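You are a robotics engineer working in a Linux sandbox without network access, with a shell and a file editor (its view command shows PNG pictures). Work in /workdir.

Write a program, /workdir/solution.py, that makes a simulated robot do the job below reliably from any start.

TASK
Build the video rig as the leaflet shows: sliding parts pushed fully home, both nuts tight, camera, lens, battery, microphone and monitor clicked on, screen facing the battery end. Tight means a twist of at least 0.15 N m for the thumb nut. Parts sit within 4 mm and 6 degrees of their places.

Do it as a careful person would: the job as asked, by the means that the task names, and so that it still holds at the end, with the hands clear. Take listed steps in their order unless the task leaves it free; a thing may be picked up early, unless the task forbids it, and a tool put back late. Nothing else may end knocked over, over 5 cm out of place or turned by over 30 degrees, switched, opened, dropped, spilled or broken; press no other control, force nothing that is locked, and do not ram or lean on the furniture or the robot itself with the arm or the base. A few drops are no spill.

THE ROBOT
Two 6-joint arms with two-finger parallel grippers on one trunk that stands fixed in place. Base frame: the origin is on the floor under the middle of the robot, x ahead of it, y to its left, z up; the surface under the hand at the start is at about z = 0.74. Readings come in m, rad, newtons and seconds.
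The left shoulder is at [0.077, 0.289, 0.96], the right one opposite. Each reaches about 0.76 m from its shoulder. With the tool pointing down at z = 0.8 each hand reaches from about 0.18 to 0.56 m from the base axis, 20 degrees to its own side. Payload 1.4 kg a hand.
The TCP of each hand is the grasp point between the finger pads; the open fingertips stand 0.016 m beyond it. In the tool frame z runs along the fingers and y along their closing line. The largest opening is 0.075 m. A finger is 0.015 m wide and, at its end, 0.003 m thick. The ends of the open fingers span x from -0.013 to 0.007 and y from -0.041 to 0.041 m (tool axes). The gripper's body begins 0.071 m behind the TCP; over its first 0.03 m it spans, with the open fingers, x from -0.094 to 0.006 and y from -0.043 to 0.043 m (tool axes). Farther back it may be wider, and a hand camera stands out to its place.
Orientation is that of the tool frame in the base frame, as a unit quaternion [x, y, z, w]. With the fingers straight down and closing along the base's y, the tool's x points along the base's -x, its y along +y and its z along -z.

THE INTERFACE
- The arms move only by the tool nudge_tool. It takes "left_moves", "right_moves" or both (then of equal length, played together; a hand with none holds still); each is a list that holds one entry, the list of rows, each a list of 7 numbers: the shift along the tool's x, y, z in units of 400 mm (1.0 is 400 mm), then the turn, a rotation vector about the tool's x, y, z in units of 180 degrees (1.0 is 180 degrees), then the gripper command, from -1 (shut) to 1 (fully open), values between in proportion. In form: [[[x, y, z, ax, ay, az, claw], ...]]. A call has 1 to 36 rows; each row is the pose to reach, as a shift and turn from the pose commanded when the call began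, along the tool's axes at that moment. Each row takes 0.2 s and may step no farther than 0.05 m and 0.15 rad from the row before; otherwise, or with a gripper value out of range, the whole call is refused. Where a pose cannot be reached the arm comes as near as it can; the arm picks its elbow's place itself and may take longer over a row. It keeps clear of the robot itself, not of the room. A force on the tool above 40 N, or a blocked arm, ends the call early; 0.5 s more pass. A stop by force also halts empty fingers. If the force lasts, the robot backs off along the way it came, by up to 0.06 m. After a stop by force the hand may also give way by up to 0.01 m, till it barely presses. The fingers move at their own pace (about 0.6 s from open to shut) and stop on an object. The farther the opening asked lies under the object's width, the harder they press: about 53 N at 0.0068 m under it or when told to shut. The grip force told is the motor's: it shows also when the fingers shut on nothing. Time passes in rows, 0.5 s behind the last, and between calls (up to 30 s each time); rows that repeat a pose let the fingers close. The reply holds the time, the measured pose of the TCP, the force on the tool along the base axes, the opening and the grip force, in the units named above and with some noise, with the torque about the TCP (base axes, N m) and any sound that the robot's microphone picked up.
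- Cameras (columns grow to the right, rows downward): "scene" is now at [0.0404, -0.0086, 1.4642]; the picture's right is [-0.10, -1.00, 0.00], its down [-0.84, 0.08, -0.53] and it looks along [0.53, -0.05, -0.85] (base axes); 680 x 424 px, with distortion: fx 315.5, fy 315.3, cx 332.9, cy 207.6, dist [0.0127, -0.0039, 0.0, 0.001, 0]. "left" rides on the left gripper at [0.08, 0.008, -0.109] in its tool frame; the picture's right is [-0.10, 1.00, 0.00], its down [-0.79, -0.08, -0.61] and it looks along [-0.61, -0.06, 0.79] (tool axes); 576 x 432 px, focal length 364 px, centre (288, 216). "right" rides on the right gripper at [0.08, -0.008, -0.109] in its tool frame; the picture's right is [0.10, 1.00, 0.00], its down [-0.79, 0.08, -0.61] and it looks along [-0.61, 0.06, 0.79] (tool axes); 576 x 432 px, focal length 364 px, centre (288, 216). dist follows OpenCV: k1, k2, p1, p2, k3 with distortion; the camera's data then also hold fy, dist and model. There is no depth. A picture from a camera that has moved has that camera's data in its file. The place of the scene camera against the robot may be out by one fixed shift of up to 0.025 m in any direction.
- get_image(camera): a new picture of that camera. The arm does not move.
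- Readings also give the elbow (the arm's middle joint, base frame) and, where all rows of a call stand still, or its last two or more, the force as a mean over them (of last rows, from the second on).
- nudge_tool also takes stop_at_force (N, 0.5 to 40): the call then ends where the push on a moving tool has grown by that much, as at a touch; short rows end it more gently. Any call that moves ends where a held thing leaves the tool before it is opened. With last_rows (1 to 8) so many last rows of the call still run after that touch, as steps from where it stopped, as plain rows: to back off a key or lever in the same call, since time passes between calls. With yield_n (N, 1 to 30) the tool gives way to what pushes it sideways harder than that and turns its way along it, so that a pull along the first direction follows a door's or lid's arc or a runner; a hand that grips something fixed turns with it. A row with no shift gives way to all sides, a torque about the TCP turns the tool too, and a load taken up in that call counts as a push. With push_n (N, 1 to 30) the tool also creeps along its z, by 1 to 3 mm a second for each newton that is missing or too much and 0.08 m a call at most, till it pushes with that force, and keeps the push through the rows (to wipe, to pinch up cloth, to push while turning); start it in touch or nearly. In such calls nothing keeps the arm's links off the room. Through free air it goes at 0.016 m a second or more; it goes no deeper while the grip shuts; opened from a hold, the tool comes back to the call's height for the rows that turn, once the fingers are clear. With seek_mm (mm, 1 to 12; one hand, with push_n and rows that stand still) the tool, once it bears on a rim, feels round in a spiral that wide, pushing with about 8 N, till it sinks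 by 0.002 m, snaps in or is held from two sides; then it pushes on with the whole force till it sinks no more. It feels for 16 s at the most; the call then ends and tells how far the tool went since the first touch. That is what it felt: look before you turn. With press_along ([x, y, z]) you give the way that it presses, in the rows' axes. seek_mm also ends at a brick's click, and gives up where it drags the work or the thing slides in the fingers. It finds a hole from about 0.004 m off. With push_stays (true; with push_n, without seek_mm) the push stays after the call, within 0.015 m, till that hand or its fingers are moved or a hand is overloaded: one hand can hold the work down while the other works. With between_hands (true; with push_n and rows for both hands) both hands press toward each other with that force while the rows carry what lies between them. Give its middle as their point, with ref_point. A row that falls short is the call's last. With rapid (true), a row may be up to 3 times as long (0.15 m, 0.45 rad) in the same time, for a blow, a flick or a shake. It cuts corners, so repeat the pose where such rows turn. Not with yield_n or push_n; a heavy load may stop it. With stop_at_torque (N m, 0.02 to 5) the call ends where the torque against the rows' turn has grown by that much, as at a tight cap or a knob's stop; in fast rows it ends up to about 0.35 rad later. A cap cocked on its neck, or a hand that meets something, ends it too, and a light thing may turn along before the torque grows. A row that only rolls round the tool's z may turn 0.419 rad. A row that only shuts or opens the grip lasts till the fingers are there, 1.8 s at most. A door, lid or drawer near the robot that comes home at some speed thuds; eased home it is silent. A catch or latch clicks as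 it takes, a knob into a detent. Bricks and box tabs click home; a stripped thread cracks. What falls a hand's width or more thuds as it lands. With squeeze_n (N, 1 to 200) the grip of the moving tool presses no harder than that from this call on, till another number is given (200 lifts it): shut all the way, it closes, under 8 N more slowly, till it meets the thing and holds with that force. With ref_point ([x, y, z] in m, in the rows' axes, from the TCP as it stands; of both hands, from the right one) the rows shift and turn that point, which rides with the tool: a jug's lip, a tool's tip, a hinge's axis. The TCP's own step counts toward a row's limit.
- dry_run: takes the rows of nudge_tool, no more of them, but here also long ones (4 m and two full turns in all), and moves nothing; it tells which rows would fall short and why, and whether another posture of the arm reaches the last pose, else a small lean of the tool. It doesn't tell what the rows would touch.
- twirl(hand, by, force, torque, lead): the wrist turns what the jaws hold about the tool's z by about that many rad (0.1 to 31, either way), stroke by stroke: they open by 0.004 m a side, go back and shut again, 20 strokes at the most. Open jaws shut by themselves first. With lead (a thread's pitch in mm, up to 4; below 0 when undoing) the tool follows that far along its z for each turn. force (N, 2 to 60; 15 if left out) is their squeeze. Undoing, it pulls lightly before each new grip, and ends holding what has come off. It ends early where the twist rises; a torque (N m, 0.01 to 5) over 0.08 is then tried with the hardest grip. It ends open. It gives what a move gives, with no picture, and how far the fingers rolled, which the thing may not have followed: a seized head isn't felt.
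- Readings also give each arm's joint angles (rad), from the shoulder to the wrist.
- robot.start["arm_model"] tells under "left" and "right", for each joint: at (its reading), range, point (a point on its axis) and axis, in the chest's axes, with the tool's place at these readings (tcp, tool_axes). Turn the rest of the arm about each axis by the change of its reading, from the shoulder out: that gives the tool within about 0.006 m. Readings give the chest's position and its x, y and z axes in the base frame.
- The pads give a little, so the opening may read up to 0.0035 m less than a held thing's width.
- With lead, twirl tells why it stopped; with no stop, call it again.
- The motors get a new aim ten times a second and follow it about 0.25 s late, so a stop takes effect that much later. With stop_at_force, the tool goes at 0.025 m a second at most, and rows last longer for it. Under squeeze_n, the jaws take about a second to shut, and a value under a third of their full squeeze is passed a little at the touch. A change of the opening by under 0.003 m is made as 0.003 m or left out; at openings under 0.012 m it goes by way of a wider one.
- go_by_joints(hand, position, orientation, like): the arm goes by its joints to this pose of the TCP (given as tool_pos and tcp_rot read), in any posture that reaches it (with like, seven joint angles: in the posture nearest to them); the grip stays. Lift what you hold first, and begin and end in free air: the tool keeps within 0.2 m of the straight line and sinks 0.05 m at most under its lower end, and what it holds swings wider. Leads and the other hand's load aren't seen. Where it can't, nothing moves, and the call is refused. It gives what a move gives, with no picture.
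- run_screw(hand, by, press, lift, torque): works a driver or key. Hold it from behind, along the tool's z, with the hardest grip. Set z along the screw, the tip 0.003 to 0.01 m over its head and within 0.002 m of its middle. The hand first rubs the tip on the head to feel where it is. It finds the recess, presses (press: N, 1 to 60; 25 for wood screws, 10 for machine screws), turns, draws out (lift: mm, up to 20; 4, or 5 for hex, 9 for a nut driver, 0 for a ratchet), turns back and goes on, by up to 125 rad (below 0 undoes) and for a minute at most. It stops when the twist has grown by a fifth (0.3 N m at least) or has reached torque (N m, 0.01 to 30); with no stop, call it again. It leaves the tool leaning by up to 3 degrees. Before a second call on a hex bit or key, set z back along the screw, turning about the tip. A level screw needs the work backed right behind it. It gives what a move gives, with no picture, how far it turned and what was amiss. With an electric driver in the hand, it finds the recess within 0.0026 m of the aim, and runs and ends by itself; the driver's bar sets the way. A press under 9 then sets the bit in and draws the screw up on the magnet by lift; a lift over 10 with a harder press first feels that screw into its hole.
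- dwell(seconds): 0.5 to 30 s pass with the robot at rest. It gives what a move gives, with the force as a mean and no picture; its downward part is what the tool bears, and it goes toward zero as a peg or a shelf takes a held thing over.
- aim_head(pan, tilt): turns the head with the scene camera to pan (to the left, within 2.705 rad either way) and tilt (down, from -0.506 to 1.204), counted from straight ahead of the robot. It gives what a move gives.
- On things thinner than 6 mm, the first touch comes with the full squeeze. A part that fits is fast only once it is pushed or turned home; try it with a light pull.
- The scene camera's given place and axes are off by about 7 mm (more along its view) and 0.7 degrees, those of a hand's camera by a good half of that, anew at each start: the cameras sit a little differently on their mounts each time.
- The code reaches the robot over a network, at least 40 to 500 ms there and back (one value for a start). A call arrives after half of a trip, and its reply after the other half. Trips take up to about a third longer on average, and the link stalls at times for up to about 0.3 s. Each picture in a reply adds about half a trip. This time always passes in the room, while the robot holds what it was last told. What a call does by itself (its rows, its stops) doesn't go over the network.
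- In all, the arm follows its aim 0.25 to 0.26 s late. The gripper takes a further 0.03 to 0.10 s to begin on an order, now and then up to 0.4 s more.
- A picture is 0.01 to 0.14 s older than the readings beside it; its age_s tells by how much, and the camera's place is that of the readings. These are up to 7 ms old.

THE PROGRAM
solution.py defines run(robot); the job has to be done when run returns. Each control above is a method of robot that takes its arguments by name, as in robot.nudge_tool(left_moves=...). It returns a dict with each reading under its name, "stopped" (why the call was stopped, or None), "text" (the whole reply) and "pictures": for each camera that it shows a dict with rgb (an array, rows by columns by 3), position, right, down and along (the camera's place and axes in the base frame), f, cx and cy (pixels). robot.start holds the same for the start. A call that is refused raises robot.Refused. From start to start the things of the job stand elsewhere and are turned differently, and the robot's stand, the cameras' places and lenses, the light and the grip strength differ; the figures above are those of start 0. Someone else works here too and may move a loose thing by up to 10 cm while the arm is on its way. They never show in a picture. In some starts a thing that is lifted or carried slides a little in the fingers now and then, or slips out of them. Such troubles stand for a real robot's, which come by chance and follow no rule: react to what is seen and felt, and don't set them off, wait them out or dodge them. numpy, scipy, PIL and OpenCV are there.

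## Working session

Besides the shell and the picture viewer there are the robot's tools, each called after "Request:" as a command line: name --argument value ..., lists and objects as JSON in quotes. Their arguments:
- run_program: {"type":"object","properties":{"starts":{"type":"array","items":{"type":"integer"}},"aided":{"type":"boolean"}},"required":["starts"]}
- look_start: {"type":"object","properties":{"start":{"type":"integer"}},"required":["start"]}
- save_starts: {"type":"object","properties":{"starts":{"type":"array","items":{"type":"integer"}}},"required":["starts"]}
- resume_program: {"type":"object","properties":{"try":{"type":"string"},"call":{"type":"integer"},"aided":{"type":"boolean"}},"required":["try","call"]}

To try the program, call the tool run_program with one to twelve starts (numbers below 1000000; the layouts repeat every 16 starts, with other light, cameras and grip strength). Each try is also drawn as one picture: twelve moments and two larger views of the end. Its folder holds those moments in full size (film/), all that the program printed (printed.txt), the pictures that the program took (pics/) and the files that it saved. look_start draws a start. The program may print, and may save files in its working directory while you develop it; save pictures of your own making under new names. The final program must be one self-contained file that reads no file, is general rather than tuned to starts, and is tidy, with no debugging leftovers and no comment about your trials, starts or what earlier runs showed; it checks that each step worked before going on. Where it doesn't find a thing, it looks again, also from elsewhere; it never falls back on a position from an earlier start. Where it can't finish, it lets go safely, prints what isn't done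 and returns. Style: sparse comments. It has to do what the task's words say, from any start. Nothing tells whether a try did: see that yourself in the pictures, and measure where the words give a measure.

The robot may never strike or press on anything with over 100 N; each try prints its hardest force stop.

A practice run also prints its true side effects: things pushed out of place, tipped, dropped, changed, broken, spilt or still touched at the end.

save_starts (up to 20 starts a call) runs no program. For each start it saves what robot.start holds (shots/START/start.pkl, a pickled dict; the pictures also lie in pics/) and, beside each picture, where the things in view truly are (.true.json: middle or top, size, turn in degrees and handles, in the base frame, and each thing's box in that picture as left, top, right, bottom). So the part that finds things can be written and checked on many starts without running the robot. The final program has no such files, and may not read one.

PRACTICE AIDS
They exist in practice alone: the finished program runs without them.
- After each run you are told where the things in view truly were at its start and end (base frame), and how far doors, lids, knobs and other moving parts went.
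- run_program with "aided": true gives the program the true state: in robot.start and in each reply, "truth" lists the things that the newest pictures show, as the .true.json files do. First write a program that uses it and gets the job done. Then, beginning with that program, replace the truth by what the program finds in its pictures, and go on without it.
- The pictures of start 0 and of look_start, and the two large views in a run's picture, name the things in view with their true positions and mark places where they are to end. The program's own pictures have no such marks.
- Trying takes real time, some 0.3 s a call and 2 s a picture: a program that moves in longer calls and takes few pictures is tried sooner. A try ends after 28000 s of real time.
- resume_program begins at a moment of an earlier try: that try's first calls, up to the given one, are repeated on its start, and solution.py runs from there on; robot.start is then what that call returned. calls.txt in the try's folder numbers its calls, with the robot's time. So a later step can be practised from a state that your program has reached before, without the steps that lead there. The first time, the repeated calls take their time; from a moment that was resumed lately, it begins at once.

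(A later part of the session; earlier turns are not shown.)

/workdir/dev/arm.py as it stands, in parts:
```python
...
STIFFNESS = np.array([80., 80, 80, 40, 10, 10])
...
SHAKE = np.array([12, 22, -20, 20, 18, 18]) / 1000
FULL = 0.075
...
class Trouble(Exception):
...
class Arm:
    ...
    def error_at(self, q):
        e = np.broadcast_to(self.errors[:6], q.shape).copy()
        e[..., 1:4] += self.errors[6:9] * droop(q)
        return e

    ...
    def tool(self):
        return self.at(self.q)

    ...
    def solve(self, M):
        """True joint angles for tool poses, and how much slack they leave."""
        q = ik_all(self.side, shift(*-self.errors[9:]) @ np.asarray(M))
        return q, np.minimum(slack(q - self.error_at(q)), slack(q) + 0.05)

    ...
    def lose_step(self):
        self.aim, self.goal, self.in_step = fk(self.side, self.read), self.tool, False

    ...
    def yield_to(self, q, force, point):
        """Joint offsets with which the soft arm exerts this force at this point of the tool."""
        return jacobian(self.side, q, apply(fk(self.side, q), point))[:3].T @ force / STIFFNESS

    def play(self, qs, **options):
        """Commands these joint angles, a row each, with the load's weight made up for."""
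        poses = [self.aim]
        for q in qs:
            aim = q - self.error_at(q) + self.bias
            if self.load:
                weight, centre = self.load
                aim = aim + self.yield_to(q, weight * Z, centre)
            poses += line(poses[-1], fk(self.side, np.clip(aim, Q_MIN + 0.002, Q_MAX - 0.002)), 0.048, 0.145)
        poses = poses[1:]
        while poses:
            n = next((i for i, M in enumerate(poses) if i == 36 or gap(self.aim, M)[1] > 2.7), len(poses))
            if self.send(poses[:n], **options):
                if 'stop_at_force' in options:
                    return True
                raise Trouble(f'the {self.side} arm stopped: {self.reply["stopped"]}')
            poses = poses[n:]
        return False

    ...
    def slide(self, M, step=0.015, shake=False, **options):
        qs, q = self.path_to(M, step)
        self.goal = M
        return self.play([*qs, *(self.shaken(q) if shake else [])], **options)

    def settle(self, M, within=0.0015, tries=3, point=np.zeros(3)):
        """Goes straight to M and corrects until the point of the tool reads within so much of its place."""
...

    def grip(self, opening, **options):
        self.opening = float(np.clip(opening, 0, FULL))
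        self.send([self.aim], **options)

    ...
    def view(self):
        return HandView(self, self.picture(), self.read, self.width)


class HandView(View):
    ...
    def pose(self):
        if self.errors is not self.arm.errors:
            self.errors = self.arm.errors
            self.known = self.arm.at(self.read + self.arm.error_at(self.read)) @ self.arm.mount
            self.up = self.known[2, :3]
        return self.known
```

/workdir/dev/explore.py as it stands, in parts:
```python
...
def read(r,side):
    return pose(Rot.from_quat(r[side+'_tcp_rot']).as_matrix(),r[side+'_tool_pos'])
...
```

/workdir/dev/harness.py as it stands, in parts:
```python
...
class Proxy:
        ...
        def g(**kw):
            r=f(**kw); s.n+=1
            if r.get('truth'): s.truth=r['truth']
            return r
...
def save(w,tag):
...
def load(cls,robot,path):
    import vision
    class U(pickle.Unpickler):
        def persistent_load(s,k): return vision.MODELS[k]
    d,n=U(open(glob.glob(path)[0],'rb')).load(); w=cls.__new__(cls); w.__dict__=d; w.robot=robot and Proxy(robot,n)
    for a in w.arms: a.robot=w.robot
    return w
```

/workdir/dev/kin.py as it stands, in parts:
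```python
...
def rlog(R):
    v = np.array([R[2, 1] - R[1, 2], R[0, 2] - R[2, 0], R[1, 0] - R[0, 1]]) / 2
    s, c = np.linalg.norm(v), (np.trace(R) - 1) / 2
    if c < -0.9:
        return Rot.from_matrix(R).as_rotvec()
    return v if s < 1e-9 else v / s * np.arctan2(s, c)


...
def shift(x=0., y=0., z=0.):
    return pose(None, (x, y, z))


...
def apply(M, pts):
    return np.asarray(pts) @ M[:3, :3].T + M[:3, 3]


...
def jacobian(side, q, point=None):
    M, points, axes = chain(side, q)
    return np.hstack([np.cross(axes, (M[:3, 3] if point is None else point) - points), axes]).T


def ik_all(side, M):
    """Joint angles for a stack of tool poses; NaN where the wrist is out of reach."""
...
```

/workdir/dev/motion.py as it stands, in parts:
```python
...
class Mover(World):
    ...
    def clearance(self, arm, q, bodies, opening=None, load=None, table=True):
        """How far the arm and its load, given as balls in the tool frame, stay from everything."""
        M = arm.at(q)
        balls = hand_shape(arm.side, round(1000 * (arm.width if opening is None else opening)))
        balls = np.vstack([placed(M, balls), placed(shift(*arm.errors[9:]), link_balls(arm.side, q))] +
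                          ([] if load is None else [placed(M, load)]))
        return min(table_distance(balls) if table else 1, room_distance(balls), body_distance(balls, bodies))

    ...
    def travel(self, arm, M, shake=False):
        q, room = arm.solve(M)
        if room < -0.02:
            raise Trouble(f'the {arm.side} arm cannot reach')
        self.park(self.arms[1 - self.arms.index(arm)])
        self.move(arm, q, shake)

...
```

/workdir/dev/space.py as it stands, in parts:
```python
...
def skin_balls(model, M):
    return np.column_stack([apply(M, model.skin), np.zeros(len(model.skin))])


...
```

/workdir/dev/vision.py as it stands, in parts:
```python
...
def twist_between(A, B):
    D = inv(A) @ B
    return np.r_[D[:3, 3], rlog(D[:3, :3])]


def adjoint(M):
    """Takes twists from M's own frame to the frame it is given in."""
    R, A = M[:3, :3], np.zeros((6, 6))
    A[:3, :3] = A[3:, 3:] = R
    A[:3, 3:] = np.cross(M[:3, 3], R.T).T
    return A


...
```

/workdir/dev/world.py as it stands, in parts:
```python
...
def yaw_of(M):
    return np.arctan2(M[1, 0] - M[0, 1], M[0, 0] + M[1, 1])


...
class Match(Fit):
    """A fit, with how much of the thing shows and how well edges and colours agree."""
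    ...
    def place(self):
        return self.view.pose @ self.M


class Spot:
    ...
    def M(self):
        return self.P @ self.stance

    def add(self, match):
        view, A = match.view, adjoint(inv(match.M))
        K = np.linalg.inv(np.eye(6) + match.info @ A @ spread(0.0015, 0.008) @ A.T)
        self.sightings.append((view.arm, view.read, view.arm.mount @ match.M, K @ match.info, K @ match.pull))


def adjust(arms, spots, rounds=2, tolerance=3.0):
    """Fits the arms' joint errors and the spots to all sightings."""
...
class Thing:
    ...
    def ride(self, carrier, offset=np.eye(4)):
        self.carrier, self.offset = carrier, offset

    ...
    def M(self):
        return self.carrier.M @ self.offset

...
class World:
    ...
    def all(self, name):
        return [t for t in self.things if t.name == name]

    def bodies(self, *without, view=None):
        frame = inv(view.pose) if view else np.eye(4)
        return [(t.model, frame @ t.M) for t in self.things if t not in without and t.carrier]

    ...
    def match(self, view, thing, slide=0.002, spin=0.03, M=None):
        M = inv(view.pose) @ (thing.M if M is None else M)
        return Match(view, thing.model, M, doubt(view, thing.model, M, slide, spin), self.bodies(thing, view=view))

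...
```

```bash
cd /workdir && cat > solution.py <<'E'
import sys; sys.path.insert(0,'/workdir/dev')
from harness import *
from motion import *
def run(robot):
    w=load(Mover,robot,'/workdir/runs/016_start4/ck_grip.pkl'); a=w.arms[1]; base=w.all('base')[0]
    def look():
        v=a.view(); m=w.match(v,base,0.004,0.05); return m
    m=look(); B0=m.place; G=inv(B0)@a.tool; print(G[:3,3]*1000,m.quality); base.ride(a,inv(G))
    W=np.array([0,0,13.,0,0,0])
    def drag(B):
        T=B@G; q=a.solve(T)[0]; cmd=q+jacobian(a.side,q).T@W/STIFFNESS; now=ik_all(a.side,a.aim); now=now+a.error_at(now)
        a.play([now+(cmd-now)*t for t in (0.2,0.4,0.6,0.8,1)])
        e=np.r_[(T-a.tool)[:3,3],rlog(T[:3,:3]@a.tool[:3,:3].T)]
        print(W[[0,1,5]],a.force,e*1000)
        W[:2]+=150*e[:2]; W[5]+=4*e[5]
    def slip():
        m=look(); print('slip',twist_between(G,inv(m.place)@a.tool)*1000,round(m.quality,2))
    drag(B0)
    for k in range(1,11): drag(B0@pose(rz(0.08*k)))
    slip()
    B1=B0@pose(rz(0.8))
    for k in range(1,11): drag(shift(0,-0.01*k,0)@B1)
    slip(); B2=shift(0,-0.1,0)@B1
    for k in range(1,11): drag(B2@pose(rz(-0.09*k)))
    slip()
    q=a.q; a.play([q]*2); a.grip(0.05); a.goal=a.tool; a.slide(shift(z=0.05)@a.tool); a.view()
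    print(B2[:3,3].round(3).tolist(),np.degrees(yaw_of(B2)-0.9))
E
```

```text
(no output)
```

Request:
resume_program --try "runs/016_start4" --call 45

```text
start 4: the program crashed; ended at 125 s after 19 calls; force stops 0; side effects: none; picture: runs/018_start4/film.png
truly, at the start (base frame, m): rig base middle [0.379, 0.08, 0.769], turned -85.0 degrees; support rod middle [0.238, 0.434, 0.759], turned 155.0 degrees; support rod middle [0.284, 0.413, 0.759], turned 155.0 degrees; focus unit middle [0.463, 0.334, 0.774], turned 43.0 degrees; matte box middle [0.241, 0.656, 0.794], turned -69.0 degrees; filter frame middle [0.507, 0.586, 0.795], turned -81.0 degrees; top plate middle [0.557, -0.323, 0.749], turned 98.0 degrees; box camera middle [0.292, -0.359, 0.769], turned -19.0 degrees; camera lens middle [0.236, 0.152, 0.77], turned 151.0 degrees; rig battery middle [0.409, -0.087, 0.756], turned 19.0 degrees; thumb nut middle [0.271, -0.077, 0.748], turned 29.0 degrees; thumb nut middle [0.23, 0.034, 0.748], turned -156.0 degrees; camera microphone middle [0.284, -0.245, 0.755], turned 0.0 degrees; camera monitor middle [0.644, -0.128, 0.752], turned -172.0 degrees; lens rest middle [0.24, 0.155, 0.746], turned -119.0 degrees; rod rest middle [0.261, 0.424, 0.749], turned -115.0 degrees
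truly, at the end (base frame, m): rig base middle [0.394, 0.076, 0.769], turned -68.0 degrees; support rod middle [0.238, 0.434, 0.759], turned 155.0 degrees; support rod middle [0.284, 0.413, 0.759], turned 155.0 degrees; focus unit middle [0.463, 0.334, 0.774], turned 43.0 degrees; matte box middle [0.241, 0.656, 0.794], turned -69.0 degrees; filter frame middle [0.507, 0.586, 0.795], turned -81.0 degrees; box camera middle [0.292, -0.359, 0.769], turned -19.0 degrees; camera lens middle [0.236, 0.152, 0.77], turned 151.0 degrees; rig battery middle [0.409, -0.087, 0.756], turned 19.0 degrees; thumb nut middle [0.271, -0.077, 0.748], turned 29.0 degrees; thumb nut middle [0.23, 0.034, 0.748], turned -156.0 degrees; camera microphone middle [0.284, -0.245, 0.755], turned 0.0 degrees; rod rest middle [0.261, 0.424, 0.749], turned -115.0 degrees; lens rest middle [0.24, 0.155, 0.746], turned -119.0 degrees; leaflet middle [0.706, 0.186, 0.873], turned -91.0 degrees; filter rest middle [0.507, 0.586, 0.755], turned -81.0 degrees
[43.6  0.3 62.2] 0.7834388146554322
[0. 0. 0.] [ -3.1  -2.3 -11.6] [-1.3  1.  -2.1  3.2  4.9  1.5]
[-0.2  0.1  0. ] [ 1.3  2.  -9.8] [ 2.3  0.6 -2.5  1.8  3.6 71.1]
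[0.1 0.2 0.3] [  1.4   3.1 -10.4] [ 0.6 -0.3 -3.  -3.5  9.4 65.2]
[0.2 0.2 0.6] [ -3.3  -6.5 -11.6] [ -2.7  -2.2  -3.2 -12.1  12.9  20.8]
[-0.2 -0.1  0.6] [  6.3   9.4 -10.5] [ -3.5  -3.8  -4.2 -20.2  18.3  33.4]
[-0.7 -0.7  0.8] [10.6 12.5 -8.6] [ -4.5  -5.8  -5.  -28.2  18.6  14. ]
[-1.4 -1.6  0.8] [ -1.9  -2.8 -11.8] [ -3.2  -4.3  -4.7 -23.1  13.8  21. ]
[-1.9 -2.2  0.9] [ 5.8  7.2 -7.5] [ -1.9  -2.8  -5.2 -14.4  11.3  20. ]
[-2.1 -2.6  1. ] [ 4.6  7.6 -9.8] [-0.5  0.2 -6.1  1.7  4.3 -8.9]
[-2.2 -2.6  1. ] [ 9.2 13.  -6.9] [  0.5   2.1  -6.3  12.5   3.4 -14.4]
[-2.1 -2.3  0.9] [ 3.7  4.5 -6.7] [  2.3   4.7  -6.3  24.7  -2.6 -19.2]
slip [ -0.7  -5.8  -1.2  -3.3  -0.5 -42.3] 0.07
[-1.8 -1.6  0.8] [ 6.   9.8 -8.2] [  1.8  -4.5  -6.8  10.6   5.5 -51.5]
[-1.5 -2.2  0.6] [ 7.6 12.8 -8.5] [  0.8 -12.1  -7.2  -9.7  20.6 -63.2]
[-1.4 -4.1  0.4] [  7.2  18.1 -10.2] [  1.3 -19.5  -7.1 -32.8  27.1 -66.2]
[-1.2 -7.   0.1] [-4.3  7.5 -8.2] [  1.5 -27.1  -6.5 -62.3  35.  -60.6]
[ -1.  -11.1  -0.1] [ 1.7 17.6 -7.4] [ -1.2 -25.5  -7.5 -74.4  33.7 -14.8]
Traceback (most recent call last):
  File "solution.py", line 22, in run
    for k in range(1,11): drag(shift(0,-0.01*k,0)@B1)
                          ~~~~^^^^^^^^^^^^^^^^^^^^^^^
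  File "solution.py", line 12, in drag
    a.play([now+(cmd-now)*t for t in (0.2,0.4,0.6,0.8,1)])
    ~~~~~~^^^^^^^^^^^^^^^^^^^^^^^^^^^^^^^^^^^^^^^^^^^^^^^^
  File "/workdir/dev/arm.py", line 119, in play
    raise Trouble(f'the {self.side} arm stopped: {self.reply["stopped"]}')
arm.Trouble: the right arm stopped: stopped in row 5 (right hand): the held thing left the tool; the commanded pose is now the measured one
```

```bash
cd /workdir && ls runs/018_start4/pics runs/018_start4/film; cat dev/mont.py; python3 dev/mont.py tmp/m.png 2 1.3 3 runs/018_start4/pics/*_right.png
```

```text
runs/018_start4/film:
00_94s.png
01_94s.png
02_99s.png
03_99s.png
04_106s.png
05_106s.png
06_113s.png
07_113s.png
08_120s.png
09_120s.png
10_125s.png
11_125s.png

runs/018_start4/pics:
062_right.json
062_right.png
077_right.json
077_right.png
import sys,cv2,numpy as np
# usage: mont.py out cols scale rot files...
out,cols,sc,rot=sys.argv[1],int(sys.argv[2]),float(sys.argv[3]),int(sys.argv[4])
ims=[]
for f in sys.argv[5:]:
    im=cv2.imread(f)
    if rot&1: im=im[::-1,::-1]
    if rot&2: im=(255*(im/255.)**0.55).astype(np.uint8)
    im=cv2.resize(im,None,fx=sc,fy=sc,interpolation=cv2.INTER_CUBIC if sc>1 else cv2.INTER_AREA)
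    cv2.putText(im,f.split('/')[-1][:-4],(4,14),0,0.45,(0,255,255),1)
    ims.append(im)
h=max(i.shape[0] for i in ims);w=max(i.shape[1] for i in ims)
rows=(len(ims)+cols-1)//cols
M=np.zeros((rows*h,cols*w,3),np.uint8)
for k,i in enumerate(ims): M[k//cols*h:k//cols*h+i.shape[0],k%cols*w:k%cols*w+i.shape[1]]=i
cv2.imwrite(out,M)
```

View /workdir/tmp/m.png

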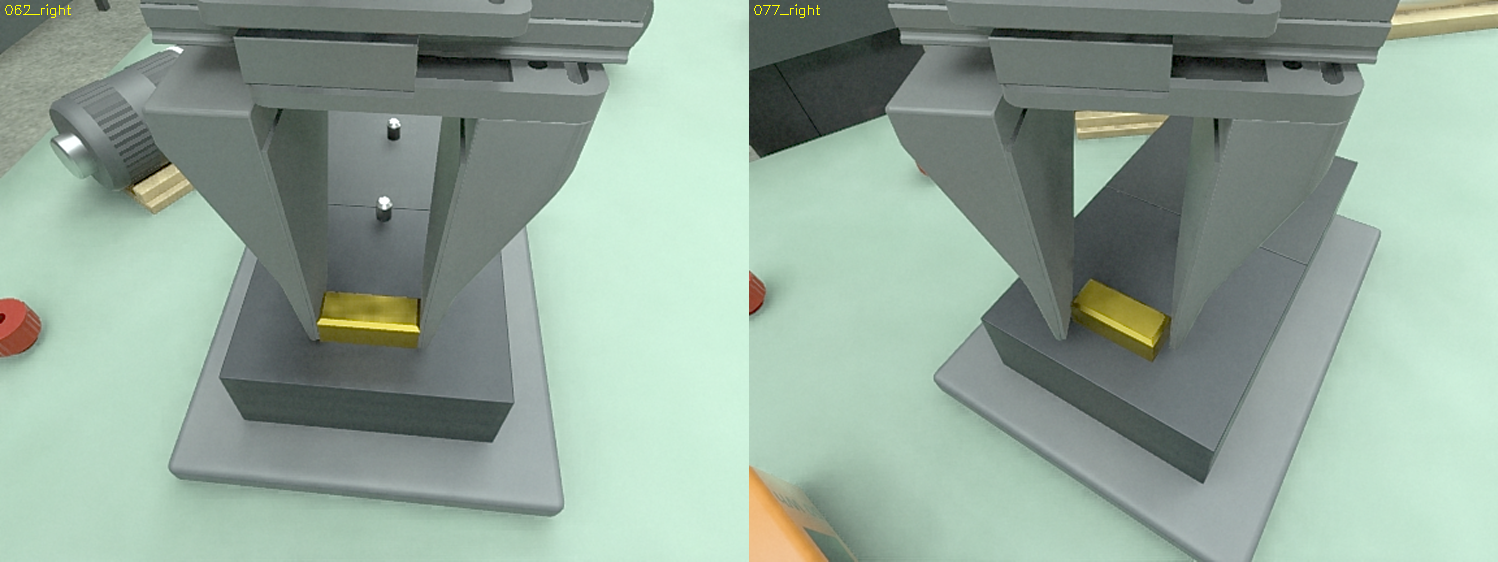

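```bash
cd /workdir && cat > solution.py <<'E'
import sys; sys.path.insert(0,'/workdir/dev')
from harness import *
from motion import *
def run(robot):
    w=load(Mover,robot,'/workdir/runs/015_start4/ck_survey.pkl'); a=w.arms[1]; base=w.all('base')[0]
    G=pose(np.column_stack([-Y,-X,-Z]),(0.043,-0.003,0.063)); a.opening=0.035
    w.travel(a,shift(z=0.03)@base.M@G,True)
    m=w.match(a.view(),base); print('base',m.quality,twist_between(base.M,m.place)*1000)
    a.settle(m.place@G); a.grip(0); save(w,'grip')
    def look():
        v=a.view(); m=w.match(v,base,0.006,0.15); return m
    m=look(); B0=m.place; G=inv(B0)@a.tool; print(G[:3,3]*1000,m.quality); base.ride(a,inv(G))
    W=np.array([0,0,15.,0,0,0])
    def drag(B):
        T=B@G; q=a.solve(T)[0]; cmd=q+jacobian(a.side,q).T@W/STIFFNESS; now=ik_all(a.side,a.aim); now=now+a.error_at(now)
        a.play([now+(cmd-now)*t for t in (0.2,0.4,0.6,0.8,1)])
        e=np.r_[(T-a.tool)[:3,3],rlog(T[:3,:3]@a.tool[:3,:3].T)]
        print(W[[0,1,5]],(e*1000).round(),round(a.width*1000,1))
        W[:2]+=150*e[:2]; W[5]+=4*e[5]
    def slip():
        m=look(); print('slip',twist_between(G,inv(m.place)@a.tool)*1000,round(m.quality,2))
    drag(B0)
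    for k in range(1,11): drag(B0@pose(rz(-0.08*k)))
    slip()
    B1=B0@pose(rz(-0.8))
    for k in range(1,11): drag(shift(0,-0.007*k,0)@B1)
    slip(); B2=shift(0,-0.07,0)@B1
    for k in range(1,13): drag(B2@pose(rz(0.1*k)))
    slip()
    q=a.q; a.play([q]*2); a.grip(0.05); a.goal=a.tool; a.slide(shift(z=0.05)@a.tool); a.view()
    print(B2[:3,3].round(3).tolist(),np.degrees(yaw_of(B2)+1.2))
E
```

```text
(no output)
```

Request:
resume_program --try "runs/015_start4" --call 38

```text
start 4: the program crashed; ended at 144 s after 40 calls; force stops 0; side effects: none; picture: runs/019_start4/film.png
truly, at the start (base frame, m): rig base middle [0.379, 0.08, 0.769], turned -85.0 degrees; support rod middle [0.238, 0.434, 0.759], turned 155.0 degrees; support rod middle [0.284, 0.413, 0.759], turned 155.0 degrees; focus unit middle [0.463, 0.334, 0.774], turned 43.0 degrees; matte box middle [0.241, 0.656, 0.794], turned -69.0 degrees; filter frame middle [0.507, 0.586, 0.795], turned -81.0 degrees; top plate middle [0.557, -0.323, 0.749], turned 98.0 degrees; box camera middle [0.292, -0.359, 0.769], turned -19.0 degrees; camera lens middle [0.236, 0.152, 0.77], turned 151.0 degrees; rig battery middle [0.409, -0.087, 0.756], turned 19.0 degrees; thumb nut middle [0.271, -0.077, 0.748], turned 29.0 degrees; thumb nut middle [0.23, 0.034, 0.748], turned -156.0 degrees; camera microphone middle [0.284, -0.245, 0.755], turned 0.0 degrees; camera monitor middle [0.644, -0.128, 0.752], turned -172.0 degrees; lens rest middle [0.24, 0.155, 0.746], turned -119.0 degrees; rod rest middle [0.261, 0.424, 0.749], turned -115.0 degrees
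truly, at the end (base frame, m): rig base middle [0.386, -0.007, 0.769], turned -87.0 degrees; support rod middle [0.238, 0.434, 0.759], turned 155.0 degrees; support rod middle [0.284, 0.413, 0.759], turned 155.0 degrees; focus unit middle [0.463, 0.334, 0.774], turned 43.0 degrees; matte box middle [0.241, 0.656, 0.794], turned -69.0 degrees; filter frame middle [0.507, 0.586, 0.795], turned -81.0 degrees; top plate middle [0.557, -0.323, 0.749], turned 98.0 degrees; box camera middle [0.292, -0.359, 0.769], turned -19.0 degrees; camera lens middle [0.236, 0.152, 0.77], turned 151.0 degrees; rig battery middle [0.452, -0.126, 0.756], turned 40.0 degrees; thumb nut middle [0.271, -0.077, 0.748], turned 29.0 degrees; thumb nut middle [0.23, 0.034, 0.748], turned -156.0 degrees; camera microphone middle [0.284, -0.245, 0.755], turned 0.0 degrees; camera monitor middle [0.644, -0.128, 0.752], turned -172.0 degrees; lens rest middle [0.24, 0.155, 0.746], turned -119.0 degrees; rod rest middle [0.261, 0.424, 0.749], turned -115.0 degrees
-61.] 12.0
[-0.7 -0.3 -0.2] [ -3.  -1.  -3. -18.  10. -66.] 12.0
[-1.1 -0.5 -0.5] [ -0.  -2.  -4. -15.  -2. -41.] 12.0
[-1.2 -0.8 -0.7] [  3.  -4.  -5. -11. -14. -26.] 12.0
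[-0.8 -1.4 -0.8] [  3.  -3.  -4. -16. -15. -33.] 12.0
[-0.4 -1.9 -0.9] [  3.  -3.  -4. -18. -20. -21.] 12.2
[ 0.  -2.3 -1. ] [  2.  -3.  -5. -23. -22. -22.] 12.3
[ 0.3 -2.7 -1.1] [  1.  -2.  -6. -18. -27.  -8.] 12.5
[ 0.5 -2.9 -1.1] [  1.  -1.  -6. -19. -25.   2.] 12.9
[ 0.6 -3.1 -1.1] [ -0.  -0.  -6. -17. -24.  -2.] 13.3
slip [ -0.2   0.3  -4.    8.2  25.8 106. ] 0.81
[ 0.5 -3.1 -1.1] [ -0.  -7.  -6. -30. -14.  -3.] 13.3
[ 0.5 -4.1 -1.1] [ -0. -12.  -6. -41.  -5.   2.] 13.5
[ 0.5 -5.9 -1.1] [  0. -17.  -6. -53.  -2.   2.] 13.5
[ 0.5 -8.5 -1.1] [ -0. -19.  -7. -68.  -6.  13.] 12.5
[  0.5 -11.3  -1.1] [ -1. -21.  -6. -77.  -5.  18.] 12.2
[  0.4 -14.4  -1. ] [ -3. -19.  -6. -75.   3.  18.] 12.2
[ -0.  -17.3  -0.9] [ -6. -14.  -6. -64.  12.  14.] 12.0
[ -0.9 -19.4  -0.9] [ -8. -11.  -6. -58.  25.   8.] 12.0
[ -2.1 -21.1  -0.8] [ -9. -11.  -6. -60.  32.   3.] 12.0
[ -3.4 -22.7  -0.8] [-10. -10.  -6. -66.  35.   1.] 12.0
slip [ -1.9   2.4 -10.2 -42.8  24.7  25.3] 0.51
[ -4.9 -24.2  -0.8] [ -8.  -3.  -5. -47.  31.  38.] 12.0
[ -6.1 -24.7  -0.7] [ -7.   3.  -5. -22.  29.  61.] 11.8
[ -7.1 -24.3  -0.4] [-7. 10. -6. -0. 24. 58.] 12.0
[ -8.1 -22.7  -0.2] [-5. 13. -6. 10. 14. 65.] 12.2
[ -8.9 -20.8   0.1] [-3. 15. -6. 14. 15. 55.] 12.7
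[ -9.4 -18.6   0.3] [-0. 15. -7. 21.  2. 53.] 13.9
[ -9.4 -16.3   0.5] [ 3. 15. -7. 20. -8. 40.] 15.0
[ -9.1 -14.1   0.7] [  5.  16.  -8.  27. -19.  36.] 15.8
[ -8.4 -11.7   0.8] [  4.  17.  -9.  28. -20.  16.] 16.3
[-7.7 -9.2  0.9] [  4.  17.  -9.  30. -20.  29.] 16.3
Traceback (most recent call last):
  File "solution.py", line 28, in run
    for k in range(1,13): drag(B2@pose(rz(0.1*k)))
                          ~~~~^^^^^^^^^^^^^^^^^^^^
  File "solution.py", line 16, in drag
    a.play([now+(cmd-now)*t for t in (0.2,0.4,0.6,0.8,1)])
    ~~~~~~^^^^^^^^^^^^^^^^^^^^^^^^^^^^^^^^^^^^^^^^^^^^^^^^
  File "/workdir/dev/arm.py", line 119, in play
    raise Trouble(f'the {self.side} arm stopped: {self.reply["stopped"]}')
arm.Trouble: the right arm stopped: stopped in row 5 (right hand): the held thing left the tool; the commanded pose is now the measured one
```

```bash
cd /workdir
python3 - <<'E'
s=open('dev/arm.py').read()
s=s.replace("""    def grip(self, opening, **options):""","""    def lean(self, M, force, point, rows=4, wiggle=0.0):
        \"\"\"Aims at M and adds a force at a point of the tool, with the joints' friction shaken if so asked.\"\"\"
        q, room = self.solve(M)
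        if room < -0.05:
            raise Trouble(f'the {self.side} arm cannot reach')
        start, end = self.last, q + self.yield_to(q, force, point)
        self.goal = M
        self.play([start + (end - start) * min(1, (i + 1) / rows) + wiggle * SHAKE * (-1) ** i * (i <= rows)
                   for i in range(rows + 2 * (wiggle > 0))])

    def grip(self, opening, **options):""")
s=s.replace("""        poses = [self.aim]
        for q in qs:""","""        poses, self.last = [self.aim], qs[-1]
        for q in qs:""")
s=s.replace("self.aim, self.goal, self.in_step = fk(self.side, self.read), self.tool, False","self.aim, self.goal, self.last, self.in_step = fk(self.side, self.read), self.tool, self.q, False")
open('dev/arm.py','w').write(s)
E
cat > dev/skills.py <<'E'
from motion import *

WEIGHT = {}


class Moved(Trouble):
    """A thing is not where it was thought to be."""


class Grasp:
    """A tool pose in a part's frame: the fingertips go so far past a point between them. Lengths in mm."""

    def __init__(self, point, closing, approach, width, reach, cost=0.0):
        self.G = pose(np.column_stack([np.cross(closing, approach), closing, approach]),
                      (np.array(point) + (reach - 16) * approach) / 1000)
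        self.width, self.cost = width / 1000, cost
        self.opening = min(self.width + 0.018, FULL)


class Handler(Mover):
    """Picks things up and puts them down."""

    def headroom(self, arm, M, opening, load=None):
        """The tool pose raised until hand and load are clear of everything."""
        for h in (0.035, 0.05, 0.065, 0.08, 0.1, 0.125):
            q, room = arm.solve(shift(z=h) @ M)
            if room < -0.02 or self.clearance(arm, q, self.bodies(arm.held), opening, load) > 0.016:
                break
        return shift(z=h) @ M

    def inspect(self, arm, thing, view=None):
        """Where a lying thing is as this hand sees it."""
        view = view or arm.view()
        match = self.match(view, thing, 0.005, 0.08)
        print('  see', thing.name, round(match.quality, 2), twist_between(thing.M, match.place) * 1000)
        if match.quality < 0.3 or match.shown < 0.2:
            raise Moved(f'the {thing.name} is not where it was')
        thing.carrier.add(match)
        adjust(self.arms, self.spots)
        return match.place

    def check_hold(self, arm, view=None, loose=1.0):
        """Measures how the held thing sits in the fingers."""
        view, thing = view or arm.view(), arm.held
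        A = adjoint(inv(thing.offset))
        cov = A @ np.diag([0.003 * loose, 0.001, 0.003 * loose, 0.02, 0.07 * loose, 0.02]) ** 2 @ A.T
        match = Match(view, thing.model, inv(arm.mount) @ thing.offset, cov, self.bodies(thing, view=view))
        offset = arm.mount @ match.M
        print('  hold', thing.name, round(match.score, 2), round(match.colours, 2), match.n, twist_between(inv(thing.offset), inv(offset)) * 1000)
        thing.offset = offset
        return match

    def pick(self, arm, thing, grasp):
        arm.opening = grasp.opening
        self.travel(arm, self.headroom(arm, thing.M @ grasp.G, grasp.opening), True)
        M = self.inspect(arm, thing) @ grasp.G
        arm.slide(shift(z=(arm.goal - M)[2, 3]) @ M)
        arm.settle(M)
        arm.grip(0)
        print('  grip', thing.name, round(arm.width * 1000, 1), grasp.width * 1000)
        arm.held = thing
        thing.ride(arm, inv(grasp.G))
        arm.load = WEIGHT.get(thing.name, 0), apply(thing.offset, thing.model.centre)
        up = self.headroom(arm, M, arm.width, skin_balls(thing.model, thing.offset))
        b = arm.bias
        arm.slide(up, 0.01, True)
        J = jacobian(arm.side, arm.q, thing.centre)[2]
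        print('  weight', round(J[1:3] @ (STIFFNESS * (arm.solve(up)[0] - arm.q))[1:3] / (J[1:3] @ J[1:3]), 1))
        self.check_hold(arm)

    def let_go(self, arm, opening):
        arm.held, arm.load = None, None
        arm.lean(arm.tool, 0 * Z, 0 * Z, 3)
        arm.grip(opening)

    def line_up(self, arm, host, place, point):
        """Brings the held thing to a place in its host's frame, going by pictures that show both."""
        thing, where = arm.held, host.M
        for k in range(4):
            arm.settle(where @ place @ inv(thing.offset), 0.0005, 3, apply(thing.offset, point))
            view = arm.view()
            self.check_hold(arm, view, 0.3)
            match = self.match(view, host, M=where)
            where = match.place
            off = apply(inv(where) @ thing.M, point) - apply(place, point)
            print('  line', round(match.quality, 2), match.n, off * 1000, rlog((inv(where @ place) @ thing.M)[:3, :3]) * 1000)
            if np.linalg.norm(off) < 0.0008:
                break
        return where
E
cat > solution.py <<'E'
import sys; sys.path.insert(0,'/workdir/dev')
from harness import *
from skills import *
def run(robot):
    w=load(Handler,robot,'/workdir/runs/015_start4/ck_survey.pkl'); a=w.arms[0]; base=w.all('base')[0]
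    rod=w.all('rod')[0]
    gs=[Grasp((20*s,0,0),-s*Y,-Z,15,6.5) for s in (1,-1)]
    k=int(np.argmax([a.solve(rod.M@g.G)[1] for g in gs])); g=gs[k]; s=(1,-1)[k]
    w.pick(a,rod,g)
    R=np.eye(3) if s<0 else rz(PI); tip=np.array([-s*0.1,0,0])
    at=lambda d:pose(R,(-0.1775+d,-0.03,0.0311))
    w.travel(a,shift(z=0.05)@base.M@at(-0.012)@inv(rod.offset))
    where=w.line_up(a,base,at(-0.004),tip); save(w,'lined')
    way=where[:3,0]; f=2; d=-0.004
    for k in range(22):
        a.lean(where@at(d+0.008)@inv(rod.offset),way*f,apply(rod.offset,tip),3,0.5)
        p=apply(inv(where)@rod.M,tip)-(-0.0775,-0.03,0.0311); print(f,p*1000,(a.force@where[:3,:3]).round(),[l for l in a.reply['text'].split('\n') if 'sound' in l])
        if p[0]-d<0.002:
            if f>=22: break
            f+=4
        d=p[0]
    w.let_go(a,0.03); a.slide(shift(z=0.05)@a.tool); a.view()
E
```

```text
(no output)
```

Request:
resume_program --try "runs/015_start4" --call 38

```text
start 4: the program ran to its end; ended at 173 s after 51 calls; force stops 0; side effects: none; picture: runs/020_start4/film.png
truly, at the start (base frame, m): rig base middle [0.379, 0.08, 0.769], turned -85.0 degrees; support rod middle [0.238, 0.434, 0.759], turned 155.0 degrees; support rod middle [0.284, 0.413, 0.759], turned 155.0 degrees; focus unit middle [0.463, 0.334, 0.774], turned 43.0 degrees; matte box middle [0.241, 0.656, 0.794], turned -69.0 degrees; filter frame middle [0.507, 0.586, 0.795], turned -81.0 degrees; top plate middle [0.557, -0.323, 0.749], turned 98.0 degrees; box camera middle [0.292, -0.359, 0.769], turned -19.0 degrees; camera lens middle [0.236, 0.152, 0.77], turned 151.0 degrees; rig battery middle [0.409, -0.087, 0.756], turned 19.0 degrees; thumb nut middle [0.271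, -0.077, 0.748], turned 29.0 degrees; thumb nut middle [0.23, 0.034, 0.748], turned -156.0 degrees; camera microphone middle [0.284, -0.245, 0.755], turned 0.0 degrees; camera monitor middle [0.644, -0.128, 0.752], turned -172.0 degrees; lens rest middle [0.24, 0.155, 0.746], turned -119.0 degrees; rod rest middle [0.261, 0.424, 0.749], turned -115.0 degrees
truly, at the end (base frame, m): rig base middle [0.371, 0.001, 0.769], turned -78.0 degrees; support rod middle [0.318, 0.105, 0.771], turned -79.0 degrees; support rod middle [0.285, 0.414, 0.759], turned 155.0 degrees; focus unit middle [0.463, 0.334, 0.774], turned 43.0 degrees; matte box middle [0.241, 0.656, 0.794], turned -69.0 degrees; top plate middle [0.557, -0.323, 0.749], turned 98.0 degrees; box camera middle [0.292, -0.359, 0.769], turned -19.0 degrees; camera lens middle [0.236, 0.152, 0.77], turned 151.0 degrees; rig battery middle [0.412, -0.104, 0.756], turned 12.0 degrees; thumb nut middle [0.271, -0.077, 0.748], turned 29.0 degrees; thumb nut middle [0.23, 0.034, 0.748], turned -156.0 degrees; camera microphone middle [0.284, -0.245, 0.755], turned 0.0 degrees; camera monitor middle [0.644, -0.128, 0.752], turned -172.0 degrees; lens rest middle [0.24, 0.155, 0.746], turned -119.0 degrees; rod rest middle [0.263, 0.424, 0.749], turned -115.0 degrees; leaflet middle [0.706, 0.186, 0.873], turned -91.0 degrees
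  see rod 0.66 [ 4.9  3.5 -0.1  2.6 -3.5 -5.6]
  grip rod 13.7 15.0
  weight 2.9
  hold rod 0.95 0.94 116 [ 0.   0.2  0.5 -0.9  6.4 -1.1]
  hold rod 0.57 0.87 118 [ 0.  -0.3 -0.5  1.2  3.3  6.6]
  line 0.53 80 [-2.9  3.8 -2.3] [12.6  1.5 12.1]
  hold rod 0.64 0.87 118 [ 0.  -0.  -0.4 -0.   1.1  1.1]
  line 0.54 138 [-0.2  0.6  0.6] [-7.1 -1.8 -8.2]
  hold rod 0.6 0.87 120 [ 0.   0.  -0.3 -0.  -1.6 -0. ]
  line 0.54 144 [ 0.3 -0.5 -0.3] [-0.3  0.4 -0.2]
[ck lined call 63]
2 [ 3.3 -0.8  1.2] [-3. -2. -1.] []
2 [13.7 -0.8  2.7] [-2. -3. -0.] []
2 [25.2 -0.6  2.8] [-2. -6.  1.] []
2 [36.4 -1.1  3.1] [-0. -2. -0.] []
2 [48.4 -1.4  3.2] [-2. -0.  0.] []
2 [59.9 -1.5  3.7] [-0.  0. -2.] []
2 [65.7 -1.5  1.5] [-4. -2. -1.] []
2 [66.5 -1.4 -0.7] [-6. -1. -2.] []
6 [67.6 -1.1 -0.3] [-9. -2. -4.] []
10 [69.3 -1.2 -0.8] [-15.  -2.  -3.] []
14 [74.  -6.5  0.5] [-12.   2.  -5.] []
14 [76.5 -8.8  0.2] [-13.  -1.  -5.] []
14 [ 78.2 -10.6  -0.5] [-16.  -4.  -5.] []
18 [ 88.3 -14.1   2.8] [-15.  -2.  -3.] []
18 [101.4 -17.3   4.9] [-14.  -2.  -5.] []
18 [108.9 -19.1   2.1] [-14.  -1.  -6.] []
18 [120.9 -20.    4.7] [-16.  -4.  -6.] []
18 [128.8 -20.9   2.6] [-12.  -1.  -7.] []
18 [135.  -21.4   2.4] [-15.  -1.  -6.] []
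18 [140.4 -21.6   1.5] [-16.  -3.  -7.] []
18 [147.  -21.6   2. ] [-15.  -3.  -7.] []
18 [152.6 -22.3   2.1] [-14.  -2.  -6.] []
```

```bash
cd /workdir && ls runs/020_start4/pics/*.png; python3 dev/mont.py tmp/m.png 3 1.1 3 $(ls runs/020_start4/pics/*_left.png | tail -6 | sed -n '1p;2p;5p')
```

```text
runs/020_start4/pics/050_right.png
runs/020_start4/pics/054_left.png
runs/020_start4/pics/064_left.png
runs/020_start4/pics/072_left.png
runs/020_start4/pics/076_left.png
runs/020_start4/pics/082_left.png
runs/020_start4/pics/113_left.png
```

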